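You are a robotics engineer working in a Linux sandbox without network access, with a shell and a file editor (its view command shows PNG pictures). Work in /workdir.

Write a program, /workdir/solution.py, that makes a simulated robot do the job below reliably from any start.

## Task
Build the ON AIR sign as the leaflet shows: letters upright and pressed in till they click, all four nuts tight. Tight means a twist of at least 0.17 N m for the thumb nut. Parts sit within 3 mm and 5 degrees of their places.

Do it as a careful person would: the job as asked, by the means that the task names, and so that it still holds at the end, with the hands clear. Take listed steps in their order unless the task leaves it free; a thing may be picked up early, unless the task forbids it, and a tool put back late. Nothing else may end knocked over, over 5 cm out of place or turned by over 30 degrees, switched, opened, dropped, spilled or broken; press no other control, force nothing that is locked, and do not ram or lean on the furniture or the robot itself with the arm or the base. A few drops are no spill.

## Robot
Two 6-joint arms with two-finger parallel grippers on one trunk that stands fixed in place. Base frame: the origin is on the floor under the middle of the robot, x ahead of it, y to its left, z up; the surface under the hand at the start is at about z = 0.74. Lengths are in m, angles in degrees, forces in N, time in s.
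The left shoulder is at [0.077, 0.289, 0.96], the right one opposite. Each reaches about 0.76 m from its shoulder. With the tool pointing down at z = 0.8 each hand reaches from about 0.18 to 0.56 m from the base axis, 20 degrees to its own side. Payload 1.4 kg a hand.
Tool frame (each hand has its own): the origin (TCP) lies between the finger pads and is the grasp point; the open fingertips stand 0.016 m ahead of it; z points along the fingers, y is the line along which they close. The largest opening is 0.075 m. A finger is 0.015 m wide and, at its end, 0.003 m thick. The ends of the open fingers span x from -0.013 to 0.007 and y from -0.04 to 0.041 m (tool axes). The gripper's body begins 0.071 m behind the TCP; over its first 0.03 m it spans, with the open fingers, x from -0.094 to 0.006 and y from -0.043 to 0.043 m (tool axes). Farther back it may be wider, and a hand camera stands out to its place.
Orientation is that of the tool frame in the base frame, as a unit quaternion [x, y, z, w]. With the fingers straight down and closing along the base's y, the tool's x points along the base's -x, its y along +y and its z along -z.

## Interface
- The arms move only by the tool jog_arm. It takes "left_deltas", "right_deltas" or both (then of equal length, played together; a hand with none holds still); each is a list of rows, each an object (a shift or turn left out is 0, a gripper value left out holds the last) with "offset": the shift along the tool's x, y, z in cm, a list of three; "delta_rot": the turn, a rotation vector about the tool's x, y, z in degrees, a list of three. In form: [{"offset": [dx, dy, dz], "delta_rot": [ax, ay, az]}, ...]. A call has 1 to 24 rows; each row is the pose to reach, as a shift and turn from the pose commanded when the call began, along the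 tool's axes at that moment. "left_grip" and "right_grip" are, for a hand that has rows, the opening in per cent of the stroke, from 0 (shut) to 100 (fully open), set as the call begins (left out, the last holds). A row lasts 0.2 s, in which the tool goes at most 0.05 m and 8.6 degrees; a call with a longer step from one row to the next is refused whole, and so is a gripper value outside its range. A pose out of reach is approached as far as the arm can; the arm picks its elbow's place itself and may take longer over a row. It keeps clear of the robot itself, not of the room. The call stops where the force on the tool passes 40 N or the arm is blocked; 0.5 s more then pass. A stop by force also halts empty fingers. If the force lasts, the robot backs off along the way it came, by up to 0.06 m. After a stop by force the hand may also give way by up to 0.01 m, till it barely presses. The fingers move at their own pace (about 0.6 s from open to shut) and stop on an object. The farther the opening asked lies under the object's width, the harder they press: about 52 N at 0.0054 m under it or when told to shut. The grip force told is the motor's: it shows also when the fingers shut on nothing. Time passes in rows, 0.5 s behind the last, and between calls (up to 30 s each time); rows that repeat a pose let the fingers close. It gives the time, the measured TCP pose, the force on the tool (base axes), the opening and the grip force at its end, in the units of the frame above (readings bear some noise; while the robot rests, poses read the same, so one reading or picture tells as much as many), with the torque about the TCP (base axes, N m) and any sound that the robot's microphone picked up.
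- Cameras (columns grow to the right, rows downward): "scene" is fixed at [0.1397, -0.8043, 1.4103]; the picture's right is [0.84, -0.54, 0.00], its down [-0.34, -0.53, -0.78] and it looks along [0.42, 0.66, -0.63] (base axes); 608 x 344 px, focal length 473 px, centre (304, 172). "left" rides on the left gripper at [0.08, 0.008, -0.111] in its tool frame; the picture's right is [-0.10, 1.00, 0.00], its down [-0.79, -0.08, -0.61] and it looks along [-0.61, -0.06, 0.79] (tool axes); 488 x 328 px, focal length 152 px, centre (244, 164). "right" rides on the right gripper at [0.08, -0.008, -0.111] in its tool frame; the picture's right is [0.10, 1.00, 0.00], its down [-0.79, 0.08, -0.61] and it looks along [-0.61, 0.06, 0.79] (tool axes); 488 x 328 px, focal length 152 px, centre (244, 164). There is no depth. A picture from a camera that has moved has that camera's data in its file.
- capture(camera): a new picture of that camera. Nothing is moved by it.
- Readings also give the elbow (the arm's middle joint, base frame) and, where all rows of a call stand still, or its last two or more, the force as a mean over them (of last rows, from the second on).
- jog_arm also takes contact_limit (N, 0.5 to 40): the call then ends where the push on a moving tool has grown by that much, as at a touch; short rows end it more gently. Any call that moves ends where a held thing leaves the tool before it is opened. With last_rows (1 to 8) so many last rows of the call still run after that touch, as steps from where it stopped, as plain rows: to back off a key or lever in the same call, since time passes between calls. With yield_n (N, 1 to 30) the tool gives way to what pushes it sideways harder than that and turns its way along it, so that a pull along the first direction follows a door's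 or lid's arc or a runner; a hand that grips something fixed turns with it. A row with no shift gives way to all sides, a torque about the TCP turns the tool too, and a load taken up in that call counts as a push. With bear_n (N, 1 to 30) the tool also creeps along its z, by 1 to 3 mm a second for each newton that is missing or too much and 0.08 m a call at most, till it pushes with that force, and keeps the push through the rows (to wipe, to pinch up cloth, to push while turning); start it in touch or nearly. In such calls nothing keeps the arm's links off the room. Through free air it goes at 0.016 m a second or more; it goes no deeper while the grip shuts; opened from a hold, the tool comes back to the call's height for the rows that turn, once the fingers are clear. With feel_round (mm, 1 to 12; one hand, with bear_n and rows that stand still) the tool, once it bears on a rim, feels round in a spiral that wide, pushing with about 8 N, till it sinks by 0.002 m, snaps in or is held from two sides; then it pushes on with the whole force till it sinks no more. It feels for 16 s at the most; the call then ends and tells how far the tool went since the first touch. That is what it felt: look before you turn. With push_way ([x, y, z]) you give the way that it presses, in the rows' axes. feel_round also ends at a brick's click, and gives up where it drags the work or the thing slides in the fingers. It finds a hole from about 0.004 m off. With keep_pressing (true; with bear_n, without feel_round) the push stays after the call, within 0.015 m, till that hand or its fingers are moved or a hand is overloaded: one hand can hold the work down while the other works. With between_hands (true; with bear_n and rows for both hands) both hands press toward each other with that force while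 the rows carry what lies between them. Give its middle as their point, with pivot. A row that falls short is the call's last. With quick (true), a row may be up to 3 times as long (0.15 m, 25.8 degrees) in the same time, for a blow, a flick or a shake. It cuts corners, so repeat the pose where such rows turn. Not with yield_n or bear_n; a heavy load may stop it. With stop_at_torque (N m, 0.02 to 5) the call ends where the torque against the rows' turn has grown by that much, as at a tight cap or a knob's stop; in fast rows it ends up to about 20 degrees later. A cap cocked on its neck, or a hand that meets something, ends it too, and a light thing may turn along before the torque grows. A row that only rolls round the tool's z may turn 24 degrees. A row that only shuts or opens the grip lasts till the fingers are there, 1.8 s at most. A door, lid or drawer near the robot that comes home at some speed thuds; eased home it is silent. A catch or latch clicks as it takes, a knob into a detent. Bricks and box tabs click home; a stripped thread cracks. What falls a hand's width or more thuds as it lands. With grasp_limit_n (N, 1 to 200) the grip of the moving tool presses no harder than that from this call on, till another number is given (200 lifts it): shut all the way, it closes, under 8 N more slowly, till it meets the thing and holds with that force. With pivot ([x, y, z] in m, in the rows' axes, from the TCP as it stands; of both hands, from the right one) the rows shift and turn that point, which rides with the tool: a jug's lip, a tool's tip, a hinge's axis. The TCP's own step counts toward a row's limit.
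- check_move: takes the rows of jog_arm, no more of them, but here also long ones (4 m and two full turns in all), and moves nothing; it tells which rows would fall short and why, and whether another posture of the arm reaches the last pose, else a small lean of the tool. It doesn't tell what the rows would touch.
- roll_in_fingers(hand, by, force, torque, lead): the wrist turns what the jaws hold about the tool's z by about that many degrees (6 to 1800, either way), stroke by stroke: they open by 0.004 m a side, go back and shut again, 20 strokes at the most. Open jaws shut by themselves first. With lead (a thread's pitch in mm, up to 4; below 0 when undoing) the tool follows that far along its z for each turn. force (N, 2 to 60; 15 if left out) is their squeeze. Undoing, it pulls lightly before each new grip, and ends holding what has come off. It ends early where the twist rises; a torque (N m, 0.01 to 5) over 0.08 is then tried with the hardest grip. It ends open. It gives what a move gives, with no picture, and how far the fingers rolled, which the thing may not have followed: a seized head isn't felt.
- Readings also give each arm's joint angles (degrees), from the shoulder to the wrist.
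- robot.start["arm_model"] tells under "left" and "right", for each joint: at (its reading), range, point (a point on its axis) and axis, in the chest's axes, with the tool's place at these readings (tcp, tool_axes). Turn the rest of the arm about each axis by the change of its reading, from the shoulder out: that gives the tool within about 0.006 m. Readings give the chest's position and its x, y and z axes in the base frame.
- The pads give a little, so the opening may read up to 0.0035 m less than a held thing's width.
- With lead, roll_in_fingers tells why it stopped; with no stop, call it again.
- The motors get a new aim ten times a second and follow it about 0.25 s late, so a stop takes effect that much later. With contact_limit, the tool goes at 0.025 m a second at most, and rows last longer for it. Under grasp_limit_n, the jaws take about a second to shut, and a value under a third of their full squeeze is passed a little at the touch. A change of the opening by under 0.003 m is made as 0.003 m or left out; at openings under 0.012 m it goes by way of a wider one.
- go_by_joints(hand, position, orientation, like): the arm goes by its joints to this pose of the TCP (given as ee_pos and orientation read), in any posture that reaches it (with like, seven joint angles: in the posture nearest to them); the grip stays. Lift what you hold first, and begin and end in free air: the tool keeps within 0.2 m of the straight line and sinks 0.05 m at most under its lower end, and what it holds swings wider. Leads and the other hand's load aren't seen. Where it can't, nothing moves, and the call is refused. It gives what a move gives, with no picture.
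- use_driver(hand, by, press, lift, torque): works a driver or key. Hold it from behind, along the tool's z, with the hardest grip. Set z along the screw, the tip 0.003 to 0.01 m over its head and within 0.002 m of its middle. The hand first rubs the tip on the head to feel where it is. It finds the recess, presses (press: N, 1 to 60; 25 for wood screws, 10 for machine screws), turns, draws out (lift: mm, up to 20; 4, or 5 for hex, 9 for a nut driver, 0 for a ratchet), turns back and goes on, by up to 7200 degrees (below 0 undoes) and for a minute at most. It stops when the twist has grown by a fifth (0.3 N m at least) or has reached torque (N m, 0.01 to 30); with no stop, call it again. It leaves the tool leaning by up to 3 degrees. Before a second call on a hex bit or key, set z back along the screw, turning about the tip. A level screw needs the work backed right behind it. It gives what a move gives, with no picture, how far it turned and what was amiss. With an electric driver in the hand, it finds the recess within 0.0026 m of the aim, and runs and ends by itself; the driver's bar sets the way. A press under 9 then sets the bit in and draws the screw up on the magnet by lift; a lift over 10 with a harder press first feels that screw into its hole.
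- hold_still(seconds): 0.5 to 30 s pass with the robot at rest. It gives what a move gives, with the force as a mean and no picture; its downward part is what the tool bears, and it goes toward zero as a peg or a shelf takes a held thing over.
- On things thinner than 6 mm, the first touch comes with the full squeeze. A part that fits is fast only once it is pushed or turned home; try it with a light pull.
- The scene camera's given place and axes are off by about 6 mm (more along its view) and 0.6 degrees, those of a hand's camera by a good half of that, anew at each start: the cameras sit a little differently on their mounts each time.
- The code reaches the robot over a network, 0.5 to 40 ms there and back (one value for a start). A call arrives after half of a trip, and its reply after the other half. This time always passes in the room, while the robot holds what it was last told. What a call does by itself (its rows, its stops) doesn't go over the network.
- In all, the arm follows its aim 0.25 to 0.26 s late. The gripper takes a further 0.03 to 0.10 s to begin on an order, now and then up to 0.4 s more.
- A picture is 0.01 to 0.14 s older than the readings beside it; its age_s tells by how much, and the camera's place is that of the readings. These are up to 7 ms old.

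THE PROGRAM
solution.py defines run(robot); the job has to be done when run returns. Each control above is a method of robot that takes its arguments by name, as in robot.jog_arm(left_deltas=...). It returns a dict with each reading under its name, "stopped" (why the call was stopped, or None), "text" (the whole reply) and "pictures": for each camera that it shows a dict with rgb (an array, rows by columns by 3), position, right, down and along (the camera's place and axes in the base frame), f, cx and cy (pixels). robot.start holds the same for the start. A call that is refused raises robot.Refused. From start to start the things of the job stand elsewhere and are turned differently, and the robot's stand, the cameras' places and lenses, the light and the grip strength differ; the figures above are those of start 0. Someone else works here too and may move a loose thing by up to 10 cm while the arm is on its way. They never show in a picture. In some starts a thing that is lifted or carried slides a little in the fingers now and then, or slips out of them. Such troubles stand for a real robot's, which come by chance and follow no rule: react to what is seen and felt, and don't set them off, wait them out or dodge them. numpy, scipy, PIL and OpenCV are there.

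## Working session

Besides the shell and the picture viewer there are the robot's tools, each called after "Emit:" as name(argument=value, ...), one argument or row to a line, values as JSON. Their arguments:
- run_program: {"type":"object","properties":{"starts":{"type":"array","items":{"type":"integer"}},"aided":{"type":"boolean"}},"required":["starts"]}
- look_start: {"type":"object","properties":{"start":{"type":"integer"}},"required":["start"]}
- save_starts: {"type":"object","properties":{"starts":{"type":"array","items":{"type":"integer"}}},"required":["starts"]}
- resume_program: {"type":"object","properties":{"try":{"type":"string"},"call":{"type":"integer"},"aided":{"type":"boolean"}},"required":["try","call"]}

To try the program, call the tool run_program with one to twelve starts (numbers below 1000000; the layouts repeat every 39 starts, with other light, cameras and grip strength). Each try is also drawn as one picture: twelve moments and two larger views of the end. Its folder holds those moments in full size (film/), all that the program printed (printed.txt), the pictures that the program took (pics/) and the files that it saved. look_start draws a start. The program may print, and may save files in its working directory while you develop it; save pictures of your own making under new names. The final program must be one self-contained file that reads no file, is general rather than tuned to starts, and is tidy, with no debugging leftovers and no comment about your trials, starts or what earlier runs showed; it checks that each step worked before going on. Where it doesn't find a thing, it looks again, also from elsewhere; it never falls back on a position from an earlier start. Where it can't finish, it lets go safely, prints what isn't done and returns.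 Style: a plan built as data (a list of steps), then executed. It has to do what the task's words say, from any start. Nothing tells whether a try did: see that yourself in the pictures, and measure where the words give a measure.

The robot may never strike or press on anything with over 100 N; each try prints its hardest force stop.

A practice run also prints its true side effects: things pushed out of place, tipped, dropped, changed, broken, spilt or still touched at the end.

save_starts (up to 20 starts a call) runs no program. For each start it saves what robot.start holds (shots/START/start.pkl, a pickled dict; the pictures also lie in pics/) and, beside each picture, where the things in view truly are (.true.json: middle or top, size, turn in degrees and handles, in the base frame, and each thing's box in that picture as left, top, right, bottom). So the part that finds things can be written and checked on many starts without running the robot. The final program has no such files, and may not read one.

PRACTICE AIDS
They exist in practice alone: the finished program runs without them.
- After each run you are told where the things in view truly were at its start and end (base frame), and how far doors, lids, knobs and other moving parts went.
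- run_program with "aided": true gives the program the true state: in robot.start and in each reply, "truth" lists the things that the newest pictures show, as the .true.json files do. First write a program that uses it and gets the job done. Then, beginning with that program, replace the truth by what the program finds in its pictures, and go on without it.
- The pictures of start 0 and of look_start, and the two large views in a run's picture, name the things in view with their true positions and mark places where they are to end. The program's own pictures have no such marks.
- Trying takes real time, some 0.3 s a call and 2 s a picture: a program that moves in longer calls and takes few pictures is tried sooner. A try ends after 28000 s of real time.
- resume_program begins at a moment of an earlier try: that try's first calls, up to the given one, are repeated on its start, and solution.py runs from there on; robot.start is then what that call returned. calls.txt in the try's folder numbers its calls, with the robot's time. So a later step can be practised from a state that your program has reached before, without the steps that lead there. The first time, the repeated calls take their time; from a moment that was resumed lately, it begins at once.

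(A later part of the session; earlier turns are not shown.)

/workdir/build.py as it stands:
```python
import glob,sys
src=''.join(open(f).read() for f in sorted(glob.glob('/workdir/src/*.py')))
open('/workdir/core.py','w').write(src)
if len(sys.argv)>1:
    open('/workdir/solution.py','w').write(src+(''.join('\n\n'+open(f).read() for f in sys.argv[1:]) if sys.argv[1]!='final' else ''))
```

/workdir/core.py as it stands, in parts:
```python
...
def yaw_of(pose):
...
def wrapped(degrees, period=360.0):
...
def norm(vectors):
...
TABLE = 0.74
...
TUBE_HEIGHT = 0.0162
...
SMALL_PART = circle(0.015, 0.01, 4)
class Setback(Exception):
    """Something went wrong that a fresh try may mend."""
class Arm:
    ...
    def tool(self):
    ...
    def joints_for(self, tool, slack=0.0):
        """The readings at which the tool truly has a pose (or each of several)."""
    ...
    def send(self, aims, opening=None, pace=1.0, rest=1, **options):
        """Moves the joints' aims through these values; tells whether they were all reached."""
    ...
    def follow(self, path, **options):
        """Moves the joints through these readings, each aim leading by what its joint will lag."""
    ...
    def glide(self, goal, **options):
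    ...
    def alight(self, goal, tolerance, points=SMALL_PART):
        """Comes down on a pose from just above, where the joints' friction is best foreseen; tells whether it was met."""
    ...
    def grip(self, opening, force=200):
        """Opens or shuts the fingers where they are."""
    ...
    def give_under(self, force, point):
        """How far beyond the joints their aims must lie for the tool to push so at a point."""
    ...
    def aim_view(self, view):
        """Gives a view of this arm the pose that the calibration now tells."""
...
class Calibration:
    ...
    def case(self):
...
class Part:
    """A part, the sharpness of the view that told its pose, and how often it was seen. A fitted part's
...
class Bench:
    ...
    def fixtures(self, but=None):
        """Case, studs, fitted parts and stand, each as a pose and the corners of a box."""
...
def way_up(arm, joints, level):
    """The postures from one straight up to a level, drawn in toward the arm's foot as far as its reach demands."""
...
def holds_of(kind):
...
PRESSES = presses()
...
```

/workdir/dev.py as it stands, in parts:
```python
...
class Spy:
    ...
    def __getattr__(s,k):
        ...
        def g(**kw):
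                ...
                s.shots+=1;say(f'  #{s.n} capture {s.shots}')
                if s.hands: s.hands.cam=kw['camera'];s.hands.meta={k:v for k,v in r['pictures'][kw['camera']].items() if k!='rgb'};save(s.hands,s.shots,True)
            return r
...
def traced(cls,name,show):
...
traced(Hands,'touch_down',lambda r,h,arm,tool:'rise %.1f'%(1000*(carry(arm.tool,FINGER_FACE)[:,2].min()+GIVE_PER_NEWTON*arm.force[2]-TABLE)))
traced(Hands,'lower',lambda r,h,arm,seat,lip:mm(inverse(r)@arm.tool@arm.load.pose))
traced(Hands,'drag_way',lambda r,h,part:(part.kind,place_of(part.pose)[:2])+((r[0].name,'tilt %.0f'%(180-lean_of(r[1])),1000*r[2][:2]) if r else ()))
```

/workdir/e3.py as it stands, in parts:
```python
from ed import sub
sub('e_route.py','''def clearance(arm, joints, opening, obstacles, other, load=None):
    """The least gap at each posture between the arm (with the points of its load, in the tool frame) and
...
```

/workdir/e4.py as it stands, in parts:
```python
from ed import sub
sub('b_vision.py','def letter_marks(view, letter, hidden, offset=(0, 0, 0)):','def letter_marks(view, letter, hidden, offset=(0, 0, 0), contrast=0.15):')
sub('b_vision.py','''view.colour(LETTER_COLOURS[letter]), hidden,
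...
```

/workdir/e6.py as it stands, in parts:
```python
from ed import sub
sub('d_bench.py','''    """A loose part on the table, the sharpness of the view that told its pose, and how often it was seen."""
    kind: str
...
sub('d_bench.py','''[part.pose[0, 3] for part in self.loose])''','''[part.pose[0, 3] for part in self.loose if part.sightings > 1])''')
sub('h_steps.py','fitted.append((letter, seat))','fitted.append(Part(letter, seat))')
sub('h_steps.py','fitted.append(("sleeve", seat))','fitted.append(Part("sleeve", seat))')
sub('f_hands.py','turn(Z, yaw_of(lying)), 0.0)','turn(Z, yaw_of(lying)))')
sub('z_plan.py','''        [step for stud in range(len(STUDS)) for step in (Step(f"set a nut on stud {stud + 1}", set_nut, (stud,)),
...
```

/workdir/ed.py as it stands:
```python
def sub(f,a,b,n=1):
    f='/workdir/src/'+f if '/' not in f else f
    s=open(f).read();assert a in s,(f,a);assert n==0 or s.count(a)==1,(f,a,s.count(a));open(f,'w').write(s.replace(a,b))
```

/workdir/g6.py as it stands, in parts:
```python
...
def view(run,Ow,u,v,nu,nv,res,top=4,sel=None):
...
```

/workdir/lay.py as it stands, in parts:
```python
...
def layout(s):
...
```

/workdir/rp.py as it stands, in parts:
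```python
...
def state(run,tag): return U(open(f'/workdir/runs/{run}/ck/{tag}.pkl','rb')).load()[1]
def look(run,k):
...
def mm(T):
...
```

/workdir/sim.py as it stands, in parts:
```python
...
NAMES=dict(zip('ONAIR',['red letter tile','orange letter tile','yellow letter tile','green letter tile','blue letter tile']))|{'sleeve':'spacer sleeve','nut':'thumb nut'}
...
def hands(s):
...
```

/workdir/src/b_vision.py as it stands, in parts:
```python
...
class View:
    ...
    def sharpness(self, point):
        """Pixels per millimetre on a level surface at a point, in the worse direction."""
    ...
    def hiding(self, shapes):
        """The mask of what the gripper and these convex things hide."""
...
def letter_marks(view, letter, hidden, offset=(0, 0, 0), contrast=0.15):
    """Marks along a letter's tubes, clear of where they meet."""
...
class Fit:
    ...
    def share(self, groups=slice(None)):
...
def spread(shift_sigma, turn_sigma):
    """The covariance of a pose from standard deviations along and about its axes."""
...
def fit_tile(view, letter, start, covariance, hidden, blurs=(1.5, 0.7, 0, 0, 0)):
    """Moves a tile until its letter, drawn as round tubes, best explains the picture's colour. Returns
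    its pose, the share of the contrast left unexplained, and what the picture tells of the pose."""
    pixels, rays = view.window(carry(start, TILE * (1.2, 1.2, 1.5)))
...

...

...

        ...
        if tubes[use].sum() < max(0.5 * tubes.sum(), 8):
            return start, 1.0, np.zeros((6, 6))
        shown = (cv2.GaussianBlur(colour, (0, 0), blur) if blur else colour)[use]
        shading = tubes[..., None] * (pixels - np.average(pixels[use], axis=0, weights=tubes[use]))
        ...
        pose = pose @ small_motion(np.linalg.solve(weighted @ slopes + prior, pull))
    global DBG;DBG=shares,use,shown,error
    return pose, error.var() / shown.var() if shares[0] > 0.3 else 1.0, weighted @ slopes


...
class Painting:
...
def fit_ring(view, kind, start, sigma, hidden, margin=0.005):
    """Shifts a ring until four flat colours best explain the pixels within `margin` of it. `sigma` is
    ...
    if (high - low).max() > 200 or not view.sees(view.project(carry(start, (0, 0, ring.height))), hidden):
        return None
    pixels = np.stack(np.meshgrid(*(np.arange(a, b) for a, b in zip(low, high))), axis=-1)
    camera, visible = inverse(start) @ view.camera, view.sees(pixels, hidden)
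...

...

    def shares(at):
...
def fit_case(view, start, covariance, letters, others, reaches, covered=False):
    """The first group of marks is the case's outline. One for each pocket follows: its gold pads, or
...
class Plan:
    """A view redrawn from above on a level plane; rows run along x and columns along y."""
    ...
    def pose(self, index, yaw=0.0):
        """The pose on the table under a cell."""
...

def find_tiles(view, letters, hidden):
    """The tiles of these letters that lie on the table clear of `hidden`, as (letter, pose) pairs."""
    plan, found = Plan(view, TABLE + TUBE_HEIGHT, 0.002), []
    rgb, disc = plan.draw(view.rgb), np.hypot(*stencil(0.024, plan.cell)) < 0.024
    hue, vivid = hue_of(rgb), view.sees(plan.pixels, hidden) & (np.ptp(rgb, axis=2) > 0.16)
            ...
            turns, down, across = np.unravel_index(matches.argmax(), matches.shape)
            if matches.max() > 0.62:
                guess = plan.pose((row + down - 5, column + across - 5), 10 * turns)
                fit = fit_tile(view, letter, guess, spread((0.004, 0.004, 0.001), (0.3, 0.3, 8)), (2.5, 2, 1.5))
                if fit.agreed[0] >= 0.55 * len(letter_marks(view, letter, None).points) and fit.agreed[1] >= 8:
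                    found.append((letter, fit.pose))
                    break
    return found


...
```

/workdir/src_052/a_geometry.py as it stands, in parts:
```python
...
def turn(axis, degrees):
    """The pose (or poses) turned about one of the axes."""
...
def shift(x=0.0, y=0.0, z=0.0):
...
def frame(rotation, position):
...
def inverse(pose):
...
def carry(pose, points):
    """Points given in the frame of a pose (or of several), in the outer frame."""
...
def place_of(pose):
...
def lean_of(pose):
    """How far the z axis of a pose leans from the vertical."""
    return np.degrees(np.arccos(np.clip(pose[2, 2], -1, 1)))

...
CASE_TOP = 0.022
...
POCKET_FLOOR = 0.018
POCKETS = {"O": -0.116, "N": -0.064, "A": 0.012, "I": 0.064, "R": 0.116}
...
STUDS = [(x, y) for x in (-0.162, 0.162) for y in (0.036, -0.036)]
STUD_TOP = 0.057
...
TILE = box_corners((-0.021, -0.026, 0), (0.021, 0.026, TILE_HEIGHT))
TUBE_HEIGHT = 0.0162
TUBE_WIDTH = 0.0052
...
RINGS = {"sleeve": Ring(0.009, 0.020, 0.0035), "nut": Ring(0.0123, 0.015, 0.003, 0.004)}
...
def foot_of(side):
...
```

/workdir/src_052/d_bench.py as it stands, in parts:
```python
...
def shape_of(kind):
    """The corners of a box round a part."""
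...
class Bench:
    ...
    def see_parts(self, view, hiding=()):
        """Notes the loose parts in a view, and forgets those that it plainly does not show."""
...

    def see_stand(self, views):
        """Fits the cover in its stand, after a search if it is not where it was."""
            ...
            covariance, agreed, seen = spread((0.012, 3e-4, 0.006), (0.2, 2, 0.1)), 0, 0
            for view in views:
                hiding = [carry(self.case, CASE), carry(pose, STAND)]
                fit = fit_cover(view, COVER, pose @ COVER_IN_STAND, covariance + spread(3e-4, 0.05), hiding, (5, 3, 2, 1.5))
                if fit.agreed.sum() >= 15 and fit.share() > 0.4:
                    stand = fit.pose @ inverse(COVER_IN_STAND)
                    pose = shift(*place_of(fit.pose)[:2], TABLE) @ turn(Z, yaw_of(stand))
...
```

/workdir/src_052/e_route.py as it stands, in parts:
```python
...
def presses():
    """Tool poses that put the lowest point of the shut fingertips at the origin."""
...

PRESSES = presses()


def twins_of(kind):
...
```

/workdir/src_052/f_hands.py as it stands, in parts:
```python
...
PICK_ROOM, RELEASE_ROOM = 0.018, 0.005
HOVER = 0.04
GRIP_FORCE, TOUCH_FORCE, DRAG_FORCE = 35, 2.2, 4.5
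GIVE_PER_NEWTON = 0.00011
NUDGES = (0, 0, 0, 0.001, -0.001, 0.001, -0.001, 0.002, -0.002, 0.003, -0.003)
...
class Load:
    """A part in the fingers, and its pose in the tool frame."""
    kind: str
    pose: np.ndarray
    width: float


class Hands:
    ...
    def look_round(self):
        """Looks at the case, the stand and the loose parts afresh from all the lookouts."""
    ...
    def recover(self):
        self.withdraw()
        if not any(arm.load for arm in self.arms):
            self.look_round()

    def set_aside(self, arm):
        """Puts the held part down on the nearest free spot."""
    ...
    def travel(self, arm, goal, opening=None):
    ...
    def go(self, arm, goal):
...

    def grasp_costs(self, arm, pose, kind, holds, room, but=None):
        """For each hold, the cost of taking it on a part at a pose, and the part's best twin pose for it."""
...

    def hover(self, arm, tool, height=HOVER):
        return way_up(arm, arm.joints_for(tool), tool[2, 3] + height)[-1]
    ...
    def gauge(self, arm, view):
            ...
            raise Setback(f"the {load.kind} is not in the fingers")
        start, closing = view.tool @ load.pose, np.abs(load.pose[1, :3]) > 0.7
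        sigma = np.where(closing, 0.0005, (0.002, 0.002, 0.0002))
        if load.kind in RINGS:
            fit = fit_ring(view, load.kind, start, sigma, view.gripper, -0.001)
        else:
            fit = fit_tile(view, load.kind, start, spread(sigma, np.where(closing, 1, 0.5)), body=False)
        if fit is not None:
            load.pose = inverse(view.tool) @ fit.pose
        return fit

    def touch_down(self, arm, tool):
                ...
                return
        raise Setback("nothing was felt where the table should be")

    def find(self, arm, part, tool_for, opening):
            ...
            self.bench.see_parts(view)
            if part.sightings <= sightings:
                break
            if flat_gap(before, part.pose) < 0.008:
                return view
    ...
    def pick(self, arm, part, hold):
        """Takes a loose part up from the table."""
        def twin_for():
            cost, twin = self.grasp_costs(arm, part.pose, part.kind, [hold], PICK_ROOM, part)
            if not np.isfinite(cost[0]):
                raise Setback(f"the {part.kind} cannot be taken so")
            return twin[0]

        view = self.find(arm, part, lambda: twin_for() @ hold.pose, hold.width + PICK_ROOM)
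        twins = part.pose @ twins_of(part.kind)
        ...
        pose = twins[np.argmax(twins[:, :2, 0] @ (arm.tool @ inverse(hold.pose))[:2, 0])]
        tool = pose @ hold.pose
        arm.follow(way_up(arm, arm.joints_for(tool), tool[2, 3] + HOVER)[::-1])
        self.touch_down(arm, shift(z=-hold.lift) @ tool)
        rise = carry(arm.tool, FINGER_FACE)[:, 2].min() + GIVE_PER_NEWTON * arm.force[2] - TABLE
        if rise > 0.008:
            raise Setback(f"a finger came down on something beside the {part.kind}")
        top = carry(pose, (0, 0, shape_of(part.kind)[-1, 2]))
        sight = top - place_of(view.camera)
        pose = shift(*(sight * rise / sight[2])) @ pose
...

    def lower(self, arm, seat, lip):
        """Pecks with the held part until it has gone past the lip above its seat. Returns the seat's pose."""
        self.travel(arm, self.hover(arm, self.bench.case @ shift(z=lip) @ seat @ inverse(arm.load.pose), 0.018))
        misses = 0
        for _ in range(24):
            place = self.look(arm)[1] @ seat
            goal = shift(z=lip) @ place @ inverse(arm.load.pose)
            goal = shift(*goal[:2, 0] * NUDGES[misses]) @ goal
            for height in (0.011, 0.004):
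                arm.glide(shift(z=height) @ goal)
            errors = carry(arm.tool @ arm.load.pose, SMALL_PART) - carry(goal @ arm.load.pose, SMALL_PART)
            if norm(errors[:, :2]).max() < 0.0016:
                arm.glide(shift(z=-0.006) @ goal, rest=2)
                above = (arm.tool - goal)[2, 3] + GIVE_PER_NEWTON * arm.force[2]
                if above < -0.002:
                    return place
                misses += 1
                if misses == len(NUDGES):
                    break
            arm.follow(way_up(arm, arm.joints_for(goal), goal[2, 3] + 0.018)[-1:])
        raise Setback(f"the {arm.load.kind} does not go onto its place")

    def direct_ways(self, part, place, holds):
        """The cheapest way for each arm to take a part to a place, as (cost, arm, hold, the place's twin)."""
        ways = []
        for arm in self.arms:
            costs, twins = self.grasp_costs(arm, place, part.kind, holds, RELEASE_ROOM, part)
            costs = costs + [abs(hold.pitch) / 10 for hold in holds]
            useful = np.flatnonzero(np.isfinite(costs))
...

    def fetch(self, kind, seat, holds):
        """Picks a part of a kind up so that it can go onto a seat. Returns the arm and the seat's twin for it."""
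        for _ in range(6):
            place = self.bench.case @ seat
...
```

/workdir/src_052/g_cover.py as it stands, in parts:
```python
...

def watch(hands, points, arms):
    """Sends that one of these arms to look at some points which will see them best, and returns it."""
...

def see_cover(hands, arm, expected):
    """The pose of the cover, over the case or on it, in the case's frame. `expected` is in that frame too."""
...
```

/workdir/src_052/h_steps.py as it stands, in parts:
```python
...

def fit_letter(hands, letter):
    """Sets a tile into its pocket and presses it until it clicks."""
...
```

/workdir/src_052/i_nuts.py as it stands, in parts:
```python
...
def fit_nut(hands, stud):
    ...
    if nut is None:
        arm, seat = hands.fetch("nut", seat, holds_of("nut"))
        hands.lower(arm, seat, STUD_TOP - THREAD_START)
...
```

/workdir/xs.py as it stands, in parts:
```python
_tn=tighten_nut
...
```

```bash
cd /workdir && sed -i 's/^TUBE_HEIGHT = 0.0162/TUBE_HEIGHT = 0.0169/' src/a_geometry.py && python3 build.py && cat > z13.py <<'E'
from rp import *
import sys,glob,collections
np.set_printoptions(precision=1,suppress=True,linewidth=220)
for run in sys.argv[1:]:
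    for k in sorted(int(f.split('/')[-1][:-4]) for f in glob.glob(f'runs/{run}/ck/[0-9]*.pkl'))[:75:2]:
        h,arm,v=look(run,k);b=h.bench
        L=b.letters
        if not L: continue
        hid=h.hiding(arm,v)
        f=fit_case(v,b.case,spread(.003,.7),L,hid,(5,3,2,1.5))
        if f.agreed[0]<40 or f.share()<.8: continue
        for l in L:
            st=f.pose@shift(POCKETS[l],0,POCKET_FLOOR)
            if v.sharpness(place_of(st))<.55: continue
            p,u,I=fit_tile(v,l,st,spread(.005,5),v.hiding(hid));s=carry(inverse(st),place_of(v.camera))
            if u<.2: print(k,l,'cam',1000*s,'fit',mm(inverse(st)@p),'%.2f'%u,'sd',np.sqrt(np.diag(inverse(I+inverse(spread(.005,5)))))*[1e3,1e3,1e3,1,1,1])
E
python3 z13.py 052_start2 052_start21 | cut -c1-150;python3 z11.py 052_start2 052_start21 | cut -c1-150
```

```text
33 O cam [120.4 -93.5 145.9] fit [-0.4  0.  -0.3  0.2 -0.3  0.9] 0.02 sd [0.2 0.2 0.2 0.2 0.2 0.5]
33 N cam [ 68.4 -93.5 145.9] fit [ 0.1  0.3  0.4  1.6  0.  -0.3] 0.02 sd [0.2 0.2 0.3 0.4 0.3 0.2]
35 O cam [118.4 -90.5 146.7] fit [-0.2  0.3 -0.2  0.7 -0.4 -0.3] 0.02 sd [0.2 0.2 0.2 0.2 0.2 0.5]
35 N cam [ 66.4 -90.5 146.7] fit [-0.2  0.5 -0.1  1.4  0.4 -0.2] 0.02 sd [0.2 0.2 0.3 0.3 0.3 0.2]
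37 O cam [118.  -91.4 147.2] fit [-0.1  0.1 -0.1  0.3 -0.2 -0.3] 0.03 sd [0.3 0.2 0.3 0.3 0.2 0.5]
37 N cam [ 66.  -91.4 147.2] fit [-0.4  0.9 -0.5  1.7  0.7 -0.2] 0.02 sd [0.2 0.2 0.3 0.3 0.3 0.1]
49 N cam [ 56.  -83.2 273.4] fit [ 1.  -0.6  2.5  0.6 -2.   0. ] 0.00 sd [0.2 0.2 0.5 0.5 0.5 0.1]
61 N cam [ 56.  -84.3 272.8] fit [ 1.1 -0.9  2.5 -0.1 -2.   0.2] 0.00 sd [0.2 0.2 0.4 0.5 0.4 0.1]
73 N cam [ 57.  -83.8 273.9] fit [ 1.3 -0.6  2.7  1.1 -2.4 -0. ] 0.00 sd [0.2 0.2 0.4 0.5 0.4 0.1]
29 O cam [-74.7   7.1  93.8] fit [ 0.7 -0.5 -0.6 -1.2 -0.2 -1.7] 0.03 sd [0.2 0.1 0.1 0.3 0.2 0.5]
31 O cam [-72.1   6.6  91.8] fit [ 0.4 -0.2 -0.4 -0.1  0.2  0.4] 0.03 sd [0.2 0.1 0.1 0.3 0.2 0.5]
33 O cam [-72.5   5.7  94.1] fit [ 0.2 -0.1 -0.3  0.4  0.4  0.8] 0.03 sd [0.2 0.1 0.1 0.3 0.2 0.5]
35 O cam [-71.6   9.3  98.4] fit [ 0.5 -0.3 -0.7 -0.3  0.2 -0.6] 0.03 sd [0.2 0.1 0.1 0.3 0.2 0.5]
37 O cam [-74.    4.   94.5] fit [ 0.6 -0.5 -0.6 -1.  -0.  -1.2] 0.03 sd [0.2 0.1 0.1 0.3 0.2 0.5]
39 O cam [-72.7   7.2  92.8] fit [ 0.6 -0.2 -0.5 -0.3 -0.1 -0.1] 0.03 sd [0.2 0.1 0.1 0.3 0.2 0.5]
41 O cam [-71.8   9.9  94.1] fit [ 0.9 -0.3 -0.8 -0.5 -0.5 -0.5] 0.03 sd [0.1 0.1 0.1 0.3 0.2 0.5]
43 O cam [-72.7   6.2  95.9] fit [ 0.7 -0.2 -0.6 -0.1 -0.3  0.2] 0.02 sd [0.1 0.1 0.1 0.3 0.2 0.4]
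45 O cam [-71.5   6.7  90. ] fit [ 0.5 -0.  -0.4  0.7 -0.   1.7] 0.03 sd [0.2 0.1 0.1 0.3 0.2 0.5]
51 O cam [  31.  -109.2  244.5] fit [-1.1  0.2 -0.8 -0.7  3.2 -1. ] 0.00 sd [0.2 0.2 0.3 0.2 0.6 0.3]
61 O cam [-89.5 -98.8 107.7] fit [ 0.  -0.3 -0.  -0.7  0.2 -0. ] 0.03 sd [0.3 0.3 0.2 0.2 0.2 0.5]
65 O cam [ 119.6 -108.1  130.7] fit [ 0.3 -0.5  0.3 -0.2 -0.4  1. ] 0.03 sd [0.3 0.2 0.2 0.2 0.2 0.6]
65 N cam [  67.6 -108.1  130.7] fit [ 0.4 -0.4  0.8  1.3 -0.6 -0.2] 0.02 sd [0.2 0.2 0.2 0.3 0.3 0.2]
start2 O  0 prior [1.1 0.8 3.3] new [-0.3  0.6  3.  -0.3 -0.4  0.5] +- [0.1 0.2 0. ] 0.03 0.10s
start2 O  0 prior [1.1 0.8 3.3] new [ 0.6  0.5  2.  -0.3 -1.3  0.5] +- [0.1 0.2 0.1] 0.03 0.09s
start2 N  -5 prior [-0.9  1.   2.1] new [-0.6  0.8  2.2  0.   0.5  0.4] +- [0.1 0.  0. ] 0.03 0.10s
start2 N  -5 prior [-0.9  1.   2.1] new [-1.6  0.8  3.5 -0.2  1.5  0.4] +- [0.1 0.1 0.1] 0.03 0.11s
start2 A  5 prior [-0.6  1.2  0.1] new [-0.5  0.4  0.2 -0.8 -0.   0.1] +- [0.  0.1 0.1] 0.04 0.04s
start2 A  5 prior [-0.6  1.2  0.1] new [-0.6 -0.1  1.  -0.4  0.1  0.1] +- [0.1 0.4 0.6] 0.04 0.04s
start21 O  0 prior [ 1.2 -0.3  0.9] new [ 0.5 -0.5  0.8  0.3 -1.3  0.2] +- [0. 0. 0.] 0.01 0.05s
start21 O  0 prior [ 1.2 -0.3  0.9] new [ 0.5 -0.5  0.8  0.3 -1.3  0.1] +- [0.1 0.  0.1] 0.01 0.05s
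start21 N  33 prior [ 0.8 -0.4  1.5] new [ 0.2 -0.3  1.6  0.1 -2.1  0.1] +- [0.4 0.1 0. ] 0.08 0.04s
start21 N  33 prior [ 0.8 -0.4  1.5] new [-1.9 -0.3  2.6  0.1 -1.8  0.2] +- [0.4 0.1 0.2] 0.07 0.04s
start21 N  5 prior [1.8 0.4 0.7] new [ 1.1  0.2  0.9 -0.2 -1.2 -0. ] +- [0. 0. 0.] 0.03 0.05s
start21 N  5 prior [1.8 0.4 0.7] new [-0.9  0.2  3.  -0.3 -0.   0.1] +- [0.1 0.  0.1] 0.02 0.05s
start21 A  17 prior [0.1 2.4 0.8] new [ 0.1  0.9  0.9  0.5 -0.1  0.1] +- [0.  0.1 0. ] 0.07 0.04s
start21 A  17 prior [0.1 2.4 0.8] new [-0.  -0.3  1.9  0.7 -0.1  0.1] +- [0.  0.1 0.1] 0.06 0.05s
start21 I  33 prior [1.3 0.4 0.8] new [ 2.   0.1  1.   0.1 -1.1 -0.1] +- [0.2 0.1 0. ] 0.11 0.03s
start21 I  33 prior [1.3 0.4 0.8] new [-0.8  0.3  2.4  0.2 -1.2  0.1] +- [0.3 0.1 0.2] 0.08 0.03s
start21 I  25 prior [-1.  -0.6  0.7] new [-1.3 -0.2  0.9 -0.1 -1.4  0.2] +- [0.1 0.1 0. ] 0.07 0.03s
start21 I  25 prior [-1.  -0.6  0.7] new [-2.5 -0.3  1.7 -0.2 -1.7  0.2] +- [0.1 0.1 0.1] 0.06 0.03s
```

```bash
cd /workdir && grep -h -B1 "TOUCH_DOWN" runs/0[2-5]*/log.txt | grep -v "^--" | paste - - | sed 's/.*F \(\[[^]]*\]\).*rise \([-0-9.]*\).*/\2 \1/' | awk '{print $1, $4}' | tr -d ']' | tr '\n' ';'; echo; ls -d runs/* | tr '\n' ' ' | sed 's/runs.//g'; cat q4.py | head -30
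```

```text
0.3 6.57;1.5 6.1;19.0 2.51;20.3 8.22;2.7 3.23;22.2 2.92;19.2 2.55;19.2 5.48;0.8 3.45;19.5 3.41;0.4 3.76;6.1 8.92;1.4 3.94;0.8 4.96;1.7 10.0;8.4 5.44;1.4 5.32;1.7 4.17;1.7 7.13;1.5 5.68;1.7 5.83;63.4 5.99;62.2 5.54;63.4 4.5;62.0 5.21;63.0 3.04;62.2 6.27;63.2 3.04;62.1 3.74;63.2 5.83;62.8 11.37;63.2 4.34;62.0 5.15;0.8 6.52;1.6 3.49;2.3 8.22;0.5 7.3;1.5 5.62;3.3 8.54;3.6 10.63;2.9 5.78;0.2 2.8;0.4 4.92;11.3 4.54;1.0 6.85;0.7 5.49;0.1 4.88;10.6 4.34;-0.4 2.66;1.2 5.85;1.8 6.78;8.2 3.2;
002_start1 004_start0 005_start0 005_start4 006_start29 006_start4 007_start4 008_start29 009_start12 010_start12 011_start12 012_start12 013_start12 014_start12 015_start12 016_start0 016_start10 016_start13 016_start24 016_start25 016_start35 017_start4 018_start4 019_start4 020_start4 021_start4 022_start4 023_start4 024_start4 025_start4 026_start4 027_start4 028_start4 029_start4 030_start4 031_start4 032_start4 033_start4 034_start4 035_start4 036_start4 037_start4 038_start4 039_start4 040_start4 041_start4 042_start4 043_start4 044_start4 045_start4 046_start4 047_start4 048_start4 049_start4 050_start4 051_start4 052_start2 052_start21 052_start3 052_start6 from rp import *
np.set_printoptions(precision=1,suppress=True,linewidth=200)
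h=state('021_start4','survey');L,R=h.arms
J=np.random.default_rng(0).uniform(JOINT_LOW+8,JOINT_HIGH-8,(300000,6));T=forward(-1,J)[0]
k=(T[:,2,3]>.92)&(T[:,0,3]>.25)&(np.abs(T[:,1,3]+.05)<.15)&(J[:,2]>35)&(J[:,2]<140);J=J[k];T=T[k];C=T@R.mount
out=[]
for axis,sign in ((1,1),(1,-1),(0,1),(0,-1)):
  best=(-9,)
  for yaw in range(-120,121,30):
    P=shift(.38,.14,.92)@turn(Z,yaw)@DOWN;j=L.joints_for(P)
    if not np.isfinite(strain(j)): continue
    m=carry(P,(-.035,0,-.06));l=carry(inverse(C),m[None])[:,0];d=norm(l);v=(m-place_of(C))/d[:,None];px=l[:,:2]/l[:,2:]*152
    ok=(l[:,2]>0)&(np.abs(px[:,0])<100)&(px[:,1]<-45)&(px[:,1]>-95)&(d>.2)&(d<.3)
    s=np.where(ok,sign*v@P[:3,axis]-d,-9);L.joints=j
    for i in np.argsort(-s)[:10]:
        if s[i]>best[0] and h.gaps(R,J[i][None],.075)[0]>.015: best=(s[i],j,J[i],d[i])
  print(best);out.append(best[1:3])
pickle.dump(out,open('v/poses.pkl','wb'))
```

```bash
cd /workdir && python3 - <<'E'
from ed import sub
# vision
sub('b_vision.py','''    its pose, the share of the contrast left unexplained, and what the picture tells of the pose."""''','''    its pose, or None where the picture does not show that letter."""''')
sub('b_vision.py','''            return start, 1.0, np.zeros((6, 6))
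''','''            return None
''')
sub('b_vision.py','''    global DBG;DBG=shares,use,shown,error
    return pose, error.var() / shown.var() if shares[0] > 0.3 else 1.0, weighted @ slopes
''','''    global DBG;DBG=shares,error.var() / shown.var()
    return pose if shares[0] > 0.25 and error.var() < 0.16 * shown.var() else None
''')
sub('b_vision.py','''def find_tiles(view, letters, hidden):
    """The tiles of these letters that lie on the table clear of `hidden`, as (letter, pose) pairs."""
    plan, found = Plan(view, TABLE + TUBE_HEIGHT, 0.002), []
''','''def find_tiles(view, letters, hidden, astray=False):
    """The tiles of these letters clear of `hidden`, as (letter, pose) pairs: those that lie flat on the
    table, or those astray, which may lie higher and aslant."""
    level, covariance = (0.015, spread(0.015, 12)) if astray else (0.0, spread((0.004, 0.004, 0.001), (0.3, 0.3, 8)))
    plan, found = Plan(view, TABLE + level + TUBE_HEIGHT, 0.002), []
''')
sub('b_vision.py','''            if matches.max() > 0.62:
                guess = plan.pose((row + down - 5, column + across - 5), 10 * turns)
                fit = fit_tile(view, letter, guess, spread((0.004, 0.004, 0.001), (0.3, 0.3, 8)), (2.5, 2, 1.5))
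                if fit.agreed[0] >= 0.55 * len(letter_marks(view, letter, None).points) and fit.agreed[1] >= 8:
                    found.append((letter, fit.pose))
                    break
''','''            guess = shift(z=level) @ plan.pose((row + down - 5, column + across - 5), 10 * turns)
            pose = fit_tile(view, letter, guess, covariance, hidden) if matches.max() > 0.5 else None
            if pose is not None:
                found.append((letter, pose))
                break
''')
E
python3 build.py; cat > z14.py <<'E'
"""tile finder on saved views vs truth"""
from rp import *
from lay import layout
from sim import NAMES
import sys,time
np.set_printoptions(precision=1,suppress=True,linewidth=220)
ft=core.fit_tile;last={}
def spy(view,letter,*a):
    core.DBG=None;r=ft(view,letter,*a);last.setdefault(letter,[]).append((r is not None,core.DBG,a[0]));return r
core.fit_tile=spy
for run in sys.argv[1:]:
    if run[0].isdigit() and '_' in run:
        name,ks=(run.split(':')+[''])[:2];L=layout(int(name.split('start')[1])%39);h1=state(name,'s1');cnt={l:0 for l in POCKETS};E=[];t0=time.time()
        for k in (map(int,ks.split(',')) if ks else range(1,19)):
            h,arm,v=look(name,k);v=h1.arms[h.arms.index(arm)].aim_view(v) if not ks else v;b=h1.bench;last.clear()
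            F=dict(find_tiles(v,list(POCKETS),v.hiding([carry(*t) for t in b.fixtures()])))
            for l in POCKETS:
                t=L[NAMES[l]][0]
                for ok,d,g in last.get(l,[]):
                    e=1000*(place_of(F[l] if ok else g)[:2]-t['centre'][:2]);good=norm(e)<15
                    if ok and good: cnt[l]+=1;E.append(np.r_[e,wrapped(yaw_of(F[l])-t['yaw'],180 if l in 'ONI' else 360),d[1]*100,d[0][0]])
                    if ok!=good or ks: print('  ',k,l,'accepted' if ok else 'missed',e,'sharp %.2f'%v.sharpness(place_of(g)),d and ('gain %.2f un %.2f'%(d[0][0],d[1])))
        E=np.array(E);print(name,cnt,'rms',np.sqrt((E[:,:3]**2).mean(0)),'max',np.abs(E).max(0),'min gain %.2f'%E[:,4].min(),'%.0fs'%(time.time()-t0))
E
python3 z14.py 052_start2 052_start3 052_start6 052_start21 052_start6:19,32,45
```

```text
   1 A accepted [  70.4 -240.8] sharp 0.18 gain 0.74 un 0.11
   4 O missed [0. 3.] sharp 0.83 None
   5 N missed [ 4. -3.] sharp 0.68 None
   6 R missed [-1. -1.] sharp 0.72 None
   15 I missed [-1.  3.] sharp 0.33 None
052_start2 {'O': 11, 'N': 3, 'A': 7, 'I': 3, 'R': 5} rms [1.8 2.3 1.3] max [ 5.6  5.4  3.7 10.2  1.5] min gain 0.92 8s
   1 N accepted [ -71.9 -528.1] sharp 0.15 gain 0.66 un 0.04
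   9 O missed [6. 2.] sharp 0.78 None
   10 N missed [5. 4.] sharp 0.13 gain 0.88 un 0.27
   10 A accepted [ 227.  -329.6] sharp 0.15 gain 0.64 un 0.12
   16 O missed [4. 4.] sharp 0.21 None
   18 N missed [7. 4.] sharp 0.23 gain 0.32 un 0.25
052_start3 {'O': 5, 'N': 6, 'A': 4, 'I': 8, 'R': 7} rms [7.5 2.2 0.7] max [10.2  3.8  1.5  4.5  1.4] min gain 0.90 7s
   2 O accepted [ 12.1 -13.9] sharp 0.26 gain 1.31 un 0.04
   3 O accepted [ 10.9 -13.9] sharp 0.39 gain 1.25 un 0.01
   4 N accepted [  85.8 -744.1] sharp 0.18 gain 1.05 un 0.14
   7 N accepted [  85.  -751.4] sharp 0.18 gain 1.17 un 0.15
   7 A accepted [ 177.7 -504.1] sharp 0.18 gain 1.05 un 0.10
   8 I missed [ 7. -7.] sharp 0.28 None
   9 O accepted [ 10.9 -11.1] sharp 0.22 gain 1.64 un 0.03
   13 O accepted [ 10.8 -11.4] sharp 0.14 gain 1.57 un 0.06
   13 R missed [ 8. -8.] sharp 0.30 None
   14 A missed [  3. -11.] sharp 0.21 None
052_start6 {'O': 6, 'N': 6, 'A': 8, 'I': 6, 'R': 4} rms [9.1 5.7 5.9] max [12.3  9.9 20.  14.4  2.2] min gain 0.72 7s
   1 N accepted [-122.2 -562.6] sharp 0.15 gain 0.82 un 0.10
   9 A missed [1. 1.] sharp 0.93 None
   16 I missed [6. 9.] sharp 0.15 None
052_start21 {'O': 6, 'N': 11, 'A': 10, 'I': 9, 'R': 6} rms [3.5 5.7 1. ] max [ 5.2 10.1  3.   4.2  1.5] min gain 1.01 8s
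   19 O accepted [  9.8 -12.3] sharp 0.49 gain 0.86 un 0.06
   19 R missed [504. 400.] sharp 0.08 gain 0.29 un 0.76
   32 O accepted [ 10.6 -12.1] sharp 0.47 gain 0.82 un 0.09
   45 O accepted [ 10.3 -11.6] sharp 0.48 gain 0.83 un 0.08
   45 R missed [504. 402.] sharp 0.08 gain 0.27 un 0.71Traceback (most recent call last):
  File "/workdir/z14.py", line 23, in <module>
    E=np.array(E);print(name,cnt,'rms',np.sqrt((E[:,:3]**2).mean(0)),'max',np.abs(E).max(0),'min gain %.2f'%E[:,4].min(),'%.0fs'%(time.time()-t0))
                                                ~^^^^^^
IndexError: too many indices for array: array is 1-dimensional, but 2 were indexed
```

```bash
cd /workdir && python3 - <<'E'
from ed import sub
sub('b_vision.py','''if matches.max() > 0.5 else None''','''if matches.max() > 0.5 and view.sharpness(place_of(guess)) > 0.22 else None''')
sub('f_hands.py','''    """A part in the fingers, and its pose in the tool frame."""
    kind: str
    pose: np.ndarray
    width: float
''','''    """A part in the fingers. Its pose in the tool frame is `pose` as last seen, and `felt` as told by touch."""
    kind: str
    pose: np.ndarray
    width: float
    felt: np.ndarray = None
''')
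sub('f_hands.py','''        start, closing = view.tool @ load.pose, np.abs(load.pose[1, :3]) > 0.7
        sigma = np.where(closing, 0.0005, (0.002, 0.002, 0.0002))
        if load.kind in RINGS:
            fit = fit_ring(view, load.kind, start, sigma, view.gripper, -0.001)
        else:
            fit = fit_tile(view, load.kind, start, spread(sigma, np.where(closing, 1, 0.5)), body=False)
        if fit is not None:
            load.pose = inverse(view.tool) @ fit.pose
        return fit
''','''        start, closing = view.tool @ load.felt, np.abs(load.felt[1, :3]) > 0.7
        sigma = np.where(closing, 0.0005, (0.003, 0.003, 0.0003))
        if load.kind in RINGS:
            painting = fit_ring(view, load.kind, start, sigma, view.gripper, -0.001)
            pose = painting and painting.pose
        else:
            pose = fit_tile(view, load.kind, start, spread(sigma, 0.7), np.zeros_like(view.gripper))
        if pose is not None:
            load.pose = inverse(view.tool) @ pose
''')
sub('f_hands.py','''        tool = pose @ hold.pose
        if not arm.alight(tool, (0.003, 0.0015)):
            raise Setback("the arm does not come to its place")
        arm.grip(0, GRIP_FORCE)
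        self.bench.loose.remove(part)
        arm.load = Load(part.kind, frame(inverse(hold.pose)[:3, :3], place_of(inverse(arm.tool) @ pose) * (1, 0, 1)), hold.width)
        self.look(arm)
''','''        self.take(arm, part, pose, hold)

    def take(self, arm, part, pose, hold):
        """Comes down on a part that is known to have a pose, and shuts the fingers on it."""
        if not arm.alight(pose @ hold.pose, (0.003, 0.0015)):
            raise Setback("the arm does not come to its place")
        arm.grip(0, GRIP_FORCE)
        self.bench.loose.remove(part)
        felt = frame(inverse(hold.pose)[:3, :3], place_of(inverse(arm.tool) @ pose) * (1, 0, 1))
        arm.load = Load(part.kind, felt, hold.width, felt)
        self.look(arm)
''')
old=open('src/f_hands.py').read();a=old.index('    def lower(self');b=old.index('    def direct_ways')
sub('f_hands.py',old[a:b],'''    def lower(self, arm, seat, lip):
        """Feels the lip above a seat with the held part set askew, then pecks until the part has gone past it."""
        load = arm.load

        def goal_for(case, offset):
            return case @ shift(z=lip) @ seat @ offset @ inverse(load.pose)

        def bearing(goal):
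            return (arm.tool - goal)[2, 3] + GIVE_PER_NEWTON * arm.force[2]

        askew = shift(y=0.0045) if load.kind in RINGS else turn(Z, 9)
        self.travel(arm, self.hover(arm, goal_for(self.bench.case, askew), 0.018))
        goal = goal_for(self.look(arm)[1], askew)
        arm.alight(shift(z=0.005) @ goal, (0.002, 0.003))
        self.touch_down(arm, goal)
        level = bearing(goal)
        if abs(level) > 0.0025:
            load.felt, level = inverse(arm.tool) @ shift(z=-level) @ arm.tool @ load.felt, 0.0
        for nudge in NUDGES:
            arm.follow(way_up(arm, arm.joints_for(goal), goal[2, 3] + 0.018)[-1:])
            goal = shift(*goal[:2, 0] * nudge, level) @ goal_for(self.look(arm)[1], shift())
            arm.alight(shift(z=0.004) @ goal, (0.0012, 0.003), carry(load.pose, SMALL_PART))
            arm.glide(shift(z=-0.006) @ goal, rest=2)
            if bearing(goal) < -0.0022:
                return
        raise Setback(f"the {load.kind} does not go onto its place")

''')
sub('f_hands.py','''        raise Setback("nothing was felt where the table should be")''','''        raise Setback("nothing was felt where something should be")''')
sub('f_hands.py','''    def fetch(self, kind, seat, holds):
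        """Picks a part of a kind up so that it can go onto a seat. Returns the arm and the seat's twin for it."""
''','''    def fetch(self, kind, seat):
        """Picks a part of a kind up so that it can go onto a seat. Returns the arm and the seat's twin for it."""
        holds = [hold for hold in holds_of(kind) if abs(hold.pitch) <= SETTING_PITCH]
''')
sub('f_hands.py','''HOVER = 0.04
''','''HOVER = 0.04
SETTING_PITCH = 17
''')
old=open('src/h_steps.py').read();a=old.index('def fit_letter')
sub('h_steps.py',old[a:],'''def press_letter(hands, seat):
    """Presses the shut fingertips on the middle of a tile, harder and harder. Tells whether it clicked."""
    top = shift(z=TUBE_HEIGHT + TUBE_WIDTH / 2) @ seat
    tools = shift(*place_of(hands.bench.case @ top)) @ PRESSES
    costs = [hands.press_costs(arm, tools, None) + (180 - lean_of(PRESSES)) / 8 +
             20 * norm(place_of(tools[0]) - foot_of(arm.side)) for arm in hands.arms]
    if not np.isfinite(np.min(costs)):
        raise Setback("the tile cannot be reached")
    side, index = np.unravel_index(np.argmin(costs), np.shape(costs))
    arm = hands.arms[side]
    hands.travel(arm, hands.hover(arm, tools[index], 0.02), 0.0)
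    point = place_of(hands.look(arm)[1] @ top)
    arm.alight(shift(*point) @ shift(z=0.004) @ PRESSES[index], (0.002, 0.003))
    hands.touch_down(arm, shift(*point) @ PRESSES[index])
    start, clicked = arm.joints, False
    for force in range(10, 43, 4):
        arm.send([start + arm.give_under(np.array([0, 0, -force]), point)], rest=2)
        clicked = "snap" in arm.reply["text"] or "click" in arm.reply["text"]
        if clicked or arm.reply["stopped"]:
            break
    arm.send([start])
    arm.follow(way_up(arm, arm.joints, arm.tool[2, 3] + 0.03))
    return clicked


def fit_letter(hands, letter):
    """Sets a tile into its pocket and presses it until it clicks."""
    arm, seat = hands.fetch(letter, shift(POCKETS[letter], 0, POCKET_FLOOR))
    hands.lower(arm, seat, CASE_TOP - POCKET_FLOOR)
    hands.release(arm)
    if not press_letter(hands, seat):
        raise Setback(f"the {letter} has not clicked")
    hands.bench.fitted.append(Part(letter, seat))


def fit_sleeve(hands, stud):
    """Slides a sleeve down a stud."""
    arm, seat = hands.fetch("sleeve", shift(*STUDS[stud], CASE_TOP))
    hands.lower(arm, seat, STUD_TOP - CASE_TOP)
    arm.glide(shift(z=TABLE + CASE_TOP + 0.002 - (arm.tool @ arm.load.pose)[2, 3]) @ arm.tool)
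    hands.release(arm)
    hands.bench.fitted.append(Part("sleeve", seat))
''')
sub('i_nuts.py','hands.fetch("nut", seat, holds_of("nut"))','hands.fetch("nut", seat)')
sub('a_geometry.py','''    """How far the z axis of a pose leans from the vertical."""
    return np.degrees(np.arccos(np.clip(pose[2, 2], -1, 1)))''','''    """How far the z axis of a pose (or of several) leans from the vertical."""
    return np.degrees(np.arccos(np.clip(pose[..., 2, 2], -1, 1)))''')
E
grep -n "arccos(-PRESSES" src/*.py
```

```text
src/f_hands.py:371:            costs = self.press_costs(arm, shift(*top) @ PRESSES, part) + np.degrees(np.arccos(-PRESSES[:, 2, 2])) / 30
src/g_cover.py:193:    costs = [hands.press_costs(arm, tools, None) + np.degrees(np.arccos(-PRESSES[:, 2, 2])) / 15 for arm in hands.arms]
```

```bash
cd /workdir && python3 - <<'E'
from ed import sub
sub('f_hands.py','''        for view in views:
            self.bench.see_parts(view)

    def withdraw''','''        for view in views:
            self.bench.see_parts(view)
        return views

    def withdraw''')
sub('f_hands.py','''        self.withdraw()
        if not any(arm.load for arm in self.arms):
            self.look_round()
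''','''        """Frees the hands, looks round, and salvages what has landed askew or on something."""
        self.withdraw()
        if not any(arm.load for arm in self.arms):
            for part in self.bench.see_strays(self.look_round()):
                self.salvage(part)

    def salvage(self, part):
        """Takes a stray part by sight alone and stands it on the table."""
        def see_from(arm):
            view = self.look(arm)[0]
            pose = fit_tile(view, part.kind, part.pose, spread(0.008, 8), view.gripper, (3, 2, 1.2, 0.6, 0, 0, 0))
            if pose is None:
                self.bench.loose.remove(part)
                raise Setback(f"the fallen {part.kind} is not where it was")
            part.pose = pose

        see_from(self.watch(carry(part.pose, shape_of(part.kind)), self.arms))
        holds = holds_of(part.kind)
        costs = [self.grasp_costs(arm, part.pose, part.kind, holds, PICK_ROOM, part)[0] + [abs(hold.pitch) / 10 for hold in holds]
                 for arm in self.arms]
        arm, hold = self.cheapest(costs, holds, f"the fallen {part.kind} cannot be taken")
        self.travel(arm, self.hover(arm, self.twin_for(arm, part, hold) @ hold.pose), hold.width + PICK_ROOM)
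        see_from(arm)
        self.take(arm, part, self.twin_for(arm, part, hold), hold)
        self.set_aside(arm)

    def cheapest(self, costs, choices, failure):
        """The arm and the choice with the least cost, of a row of costs for each arm."""
        if not np.isfinite(np.min(costs)):
            raise Setback(failure)
        side, index = np.unravel_index(np.argmin(costs), np.shape(costs))
        return self.arms[side], choices[index]
''')
sub('f_hands.py','''    def grasp_costs(self''','''    def watch(self, points, arms):
        """Sends that one of these arms to look at some points which will see them best, and returns it."""
        (joints, quality), arm = max(((self.viewpoint(arm, points), arm) for arm in arms), key=lambda pair: pair[0][1])
        if not quality:
            raise Setback("there is no place to look from")
        self.go(arm, joints)
        return arm

    def grasp_costs(self''')
sub('f_hands.py','''    def hover(self''','''    def twin_for(self, arm, part, hold):
        """That twin of a part's pose on which an arm best takes a hold."""
        cost, twin = self.grasp_costs(arm, part.pose, part.kind, [hold], PICK_ROOM, part)
        if not np.isfinite(cost[0]):
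            raise Setback(f"the {part.kind} cannot be taken so")
        return twin[0]

    def hover(self''')
sub('f_hands.py','''        def twin_for():
            cost, twin = self.grasp_costs(arm, part.pose, part.kind, [hold], PICK_ROOM, part)
            if not np.isfinite(cost[0]):
                raise Setback(f"the {part.kind} cannot be taken so")
            return twin[0]

        view = self.find(arm, part, lambda: twin_for() @ hold.pose''','''        view = self.find(arm, part, lambda: self.twin_for(arm, part, hold) @ hold.pose''')
sub('f_hands.py','''            if part.sightings <= sightings:
                break
''','''            if 0 < part.sightings <= sightings:
                view = self.look(self.watch(carry(part.pose, shape_of(part.kind)), [arm]))[0]
                self.bench.see_parts(view)
                self.travel(arm, self.hover(arm, tool_for()))
            if part.sightings <= min(sightings, 1):
                break
''')
old=open('src/g_cover.py').read();a=old.index('def watch(');b=old.index('def see_cover')
sub('g_cover.py',old[a:b],'')
s=open('src/g_cover.py').read().replace('watch(hands, ','hands.watch(');open('src/g_cover.py','w').write(s)
sub('g_cover.py','''    costs = [hands.press_costs(arm, tools, None) + np.degrees(np.arccos(-PRESSES[:, 2, 2])) / 15 for arm in hands.arms]
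    side, index = np.unravel_index(np.argmin(costs), np.shape(costs))
    if not np.isfinite(np.min(costs)):
        raise Setback("the cover's edge cannot be reached")
    arm, tool = hands.arms[side], tools[index]
''','''    costs = [hands.press_costs(arm, tools, None) + PRESS_TILTS / 15 for arm in hands.arms]
    arm, tool = hands.cheapest(costs, tools, "the cover's edge cannot be reached")
''')
sub('f_hands.py','np.degrees(np.arccos(-PRESSES[:, 2, 2])) / 30','PRESS_TILTS / 30')
sub('e_route.py','PRESSES = presses()\n','PRESSES = presses()\nPRESS_TILTS = 180 - lean_of(PRESSES)\n')
sub('h_steps.py','''(180 - lean_of(PRESSES)) / 8 +
             20 * norm(place_of(tools[0]) - foot_of(arm.side)) for arm in hands.arms]
    if not np.isfinite(np.min(costs)):
        raise Setback("the tile cannot be reached")
    side, index = np.unravel_index(np.argmin(costs), np.shape(costs))
    arm = hands.arms[side]
    hands.travel(arm, hands.hover(arm, tools[index], 0.02), 0.0)
    point = place_of(hands.look(arm)[1] @ top)
    arm.alight(shift(*point) @ shift(z=0.004) @ PRESSES[index], (0.002, 0.003))
    hands.touch_down(arm, shift(*point) @ PRESSES[index])
''','''PRESS_TILTS / 8 + 20 * norm(point - foot_of(arm.side)) for arm in hands.arms]
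    arm, press = hands.cheapest(costs, PRESSES, "the tile cannot be reached")
    hands.travel(arm, hands.hover(arm, shift(*point) @ press, 0.02), 0.0)
    point = place_of(hands.look(arm)[1] @ top)
    arm.alight(shift(*point) @ shift(z=0.004) @ press, (0.002, 0.003))
    hands.touch_down(arm, shift(*point) @ press)
''')
sub('h_steps.py','''    tools = shift(*place_of(hands.bench.case @ top)) @ PRESSES
    costs = [hands.press_costs(arm, tools, None)''','''    point = place_of(hands.bench.case @ top)
    costs = [hands.press_costs(arm, shift(*point) @ PRESSES, None)''')
sub('d_bench.py','''    def see_stand(self''','''    def see_strays(self, views):
        """Notes and returns the parts that are missing from the table and that these views show elsewhere."""
        sure = [part.kind for part in self.loose if part.sightings > 1] + self.letters
        strays = {}
        for view in views:
            for kind, pose in find_tiles(view, [letter for letter in POCKETS if letter not in sure], view.gripper, True):
                strays.setdefault(kind, []).append(Part(kind, pose, view.sharpness(place_of(pose))))
        strays = [max(parts, key=lambda part: part.sharpness) for parts in strays.values()]
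        strays = [part for part in strays if part.pose[2, 3] > TABLE + 0.008]
        self.loose = [part for part in self.loose if part.kind not in [stray.kind for stray in strays]] + strays
        return strays

    def see_stand(self''')
E
python3 - <<'E'
s=open('/workdir/xc.py').read();open('/workdir/xc.py','w').write(s)
s=open('/workdir/dev.py').read()
s=s.replace("mm(inverse(r)@arm.tool@arm.load.pose))","mm(inverse(h.bench.case@seat)@arm.tool@arm.load.pose))")
s=s.replace("s.hands.cam=kw['camera'];","s.hands.truth=s.truth;s.hands.cam=kw['camera'];")
s+='''traced(Hands,'take',lambda r,h,arm,part,pose,hold:(arm.name,part.kind,hold.pitch,1000*place_of(pose),'lean %.0f'%lean_of(pose)))
traced(Bench,'see_strays',lambda r,b,views:[(p.kind,1000*place_of(p.pose),'lean %.0f'%lean_of(p.pose)) for p in r])
'''
open('/workdir/dev.py','w').write(s)
E
python3 build.py dev.py xc.py xr.py xs.py; cat > z15.py <<'E'
from rp import *
import sys
np.set_printoptions(precision=1,suppress=True,linewidth=220)
run=sys.argv[1];ks=range(int(sys.argv[2]),int(sys.argv[3])+1);V=[look(run,k) for k in ks];h=V[-1][0];b=h.bench
for k,(hh,a,v) in zip(ks,V):
    for l,p in find_tiles(v,[sys.argv[4]],v.gripper,True): print(k,l,mm(inverse(b.case)@p),'%.2f'%v.sharpness(place_of(p)))
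print([(p.kind,p.sightings) for p in b.loose],[(p.kind,mm(inverse(b.case)@p.pose)) for p in b.see_strays([v for _,_,v in V])])
E
python3 z15.py 052_start2 38 49 A;python3 z15.py 052_start3 21 32 O; python3 z15.py 052_start21 111 122 I
```

```text
38 A [ 20.7  -2.8  14.5  -5.3  -0.7 138.7] 0.24
42 A [10.3 -0.1 22.5 -2.1 -0.9 -0.5] 0.27
43 A [ 8.6 -0.7 22.9 -1.   1.3 -0.2] 0.45
44 A [11.   0.2 19.1 -0.5  0.4  0.5] 0.31
48 A [ 9.8 -1.3 16.4 -2.3  1.1  0.3] 0.56
49 A [13.4 -0.1 20.4  2.6 -4.2 -0.1] 0.59
[('R', 7), ('sleeve', 8), ('nut', 14), ('sleeve', 7), ('nut', 6), ('nut', 6), ('sleeve', 4), ('nut', 4), ('nut', 1), ('nut', 1)] [('A', array([13.4, -0.1, 20.4,  2.6, -4.2, -0.1])), ('I', array([-440.5,  -28.4,   14.8,    1.8,   -3.8, -106.2]))]
21 O [-117.3    0.8   19.9    1.2   -0.6 -177.5] 0.24
25 O [-115.9   -1.1   18.7    0.8    5.5  176.7] 0.54
26 O [-114.5   -0.    19.6    8.5    0.1 -177.4] 0.43
30 O [-116.3    0.8   17.9   -0.    -1.4 -177.4] 0.48
31 O [-112.2   -1.4   23.3    0.8   -3.4 -175.2] 0.29
32 O [-116.7    1.3   17.4   -0.3   -1.8  177.7] 0.36
[('A', 4), ('I', 8), ('R', 8), ('sleeve', 8), ('nut', 7), ('N', 8), ('nut', 6), ('nut', 7), ('nut', 6), ('sleeve', 6), ('sleeve', 2), ('sleeve', 4), ('nut', 1)] [('O', array([-115.9,   -1.1,   18.7,    0.8,    5.5,  176.7]))]
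113 I [ 75.6   6.3  15.3 -12.8  -7.6 177. ] 0.34
114 I [ 64.4   6.4  18.   -5.1  -9.7 178.5] 0.44
115 I [ 66.7   6.   17.1  -2.2 -10.3 179.2] 0.37
116 I [  65.6   15.2   12.1   -5.    12.5 -178.5] 0.27
119 I [ 62.2   4.8  20.3   7.4  -9.1 179.6] 0.34
120 I [  64.9    3.7   22.6   -6.3    9.4 -179.5] 0.46
121 I [  64.5    3.3   23.4   -7.3   10.2 -179.5] 0.38
122 I [  64.8    3.5   22.6   -3.     8.1 -178.6] 0.28
[('R', 6), ('sleeve', 23), ('sleeve', 18), ('sleeve', 20), ('nut', 23), ('nut', 14), ('nut', 20), ('sleeve', 10), ('nut', 15)] [('I', array([  64.9,    3.7,   22.6,   -6.3,    9.4, -179.5]))]
```

```bash
cd /workdir && python3 - <<'E'
from ed import sub
sub('f_hands.py','''        holds = holds_of(part.kind)
        costs = [self.grasp_costs(arm, part.pose''','''        if part.pose[2, 3] < TABLE + 0.004 and lean_of(part.pose) < 6:
            part.pose = shift(*part.pose[:2, 3], TABLE) @ turn(Z, yaw_of(part.pose))
            return
        holds = holds_of(part.kind)
        costs = [self.grasp_costs(arm, part.pose''')
E
cat > x1.py <<'E'
PLAN=PLAN[:4]
E
python3 build.py dev.py xc.py xr.py xs.py x1.py; python3 -m pyflakes core.py 2>/dev/null | head
```

```text
(no output)
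```

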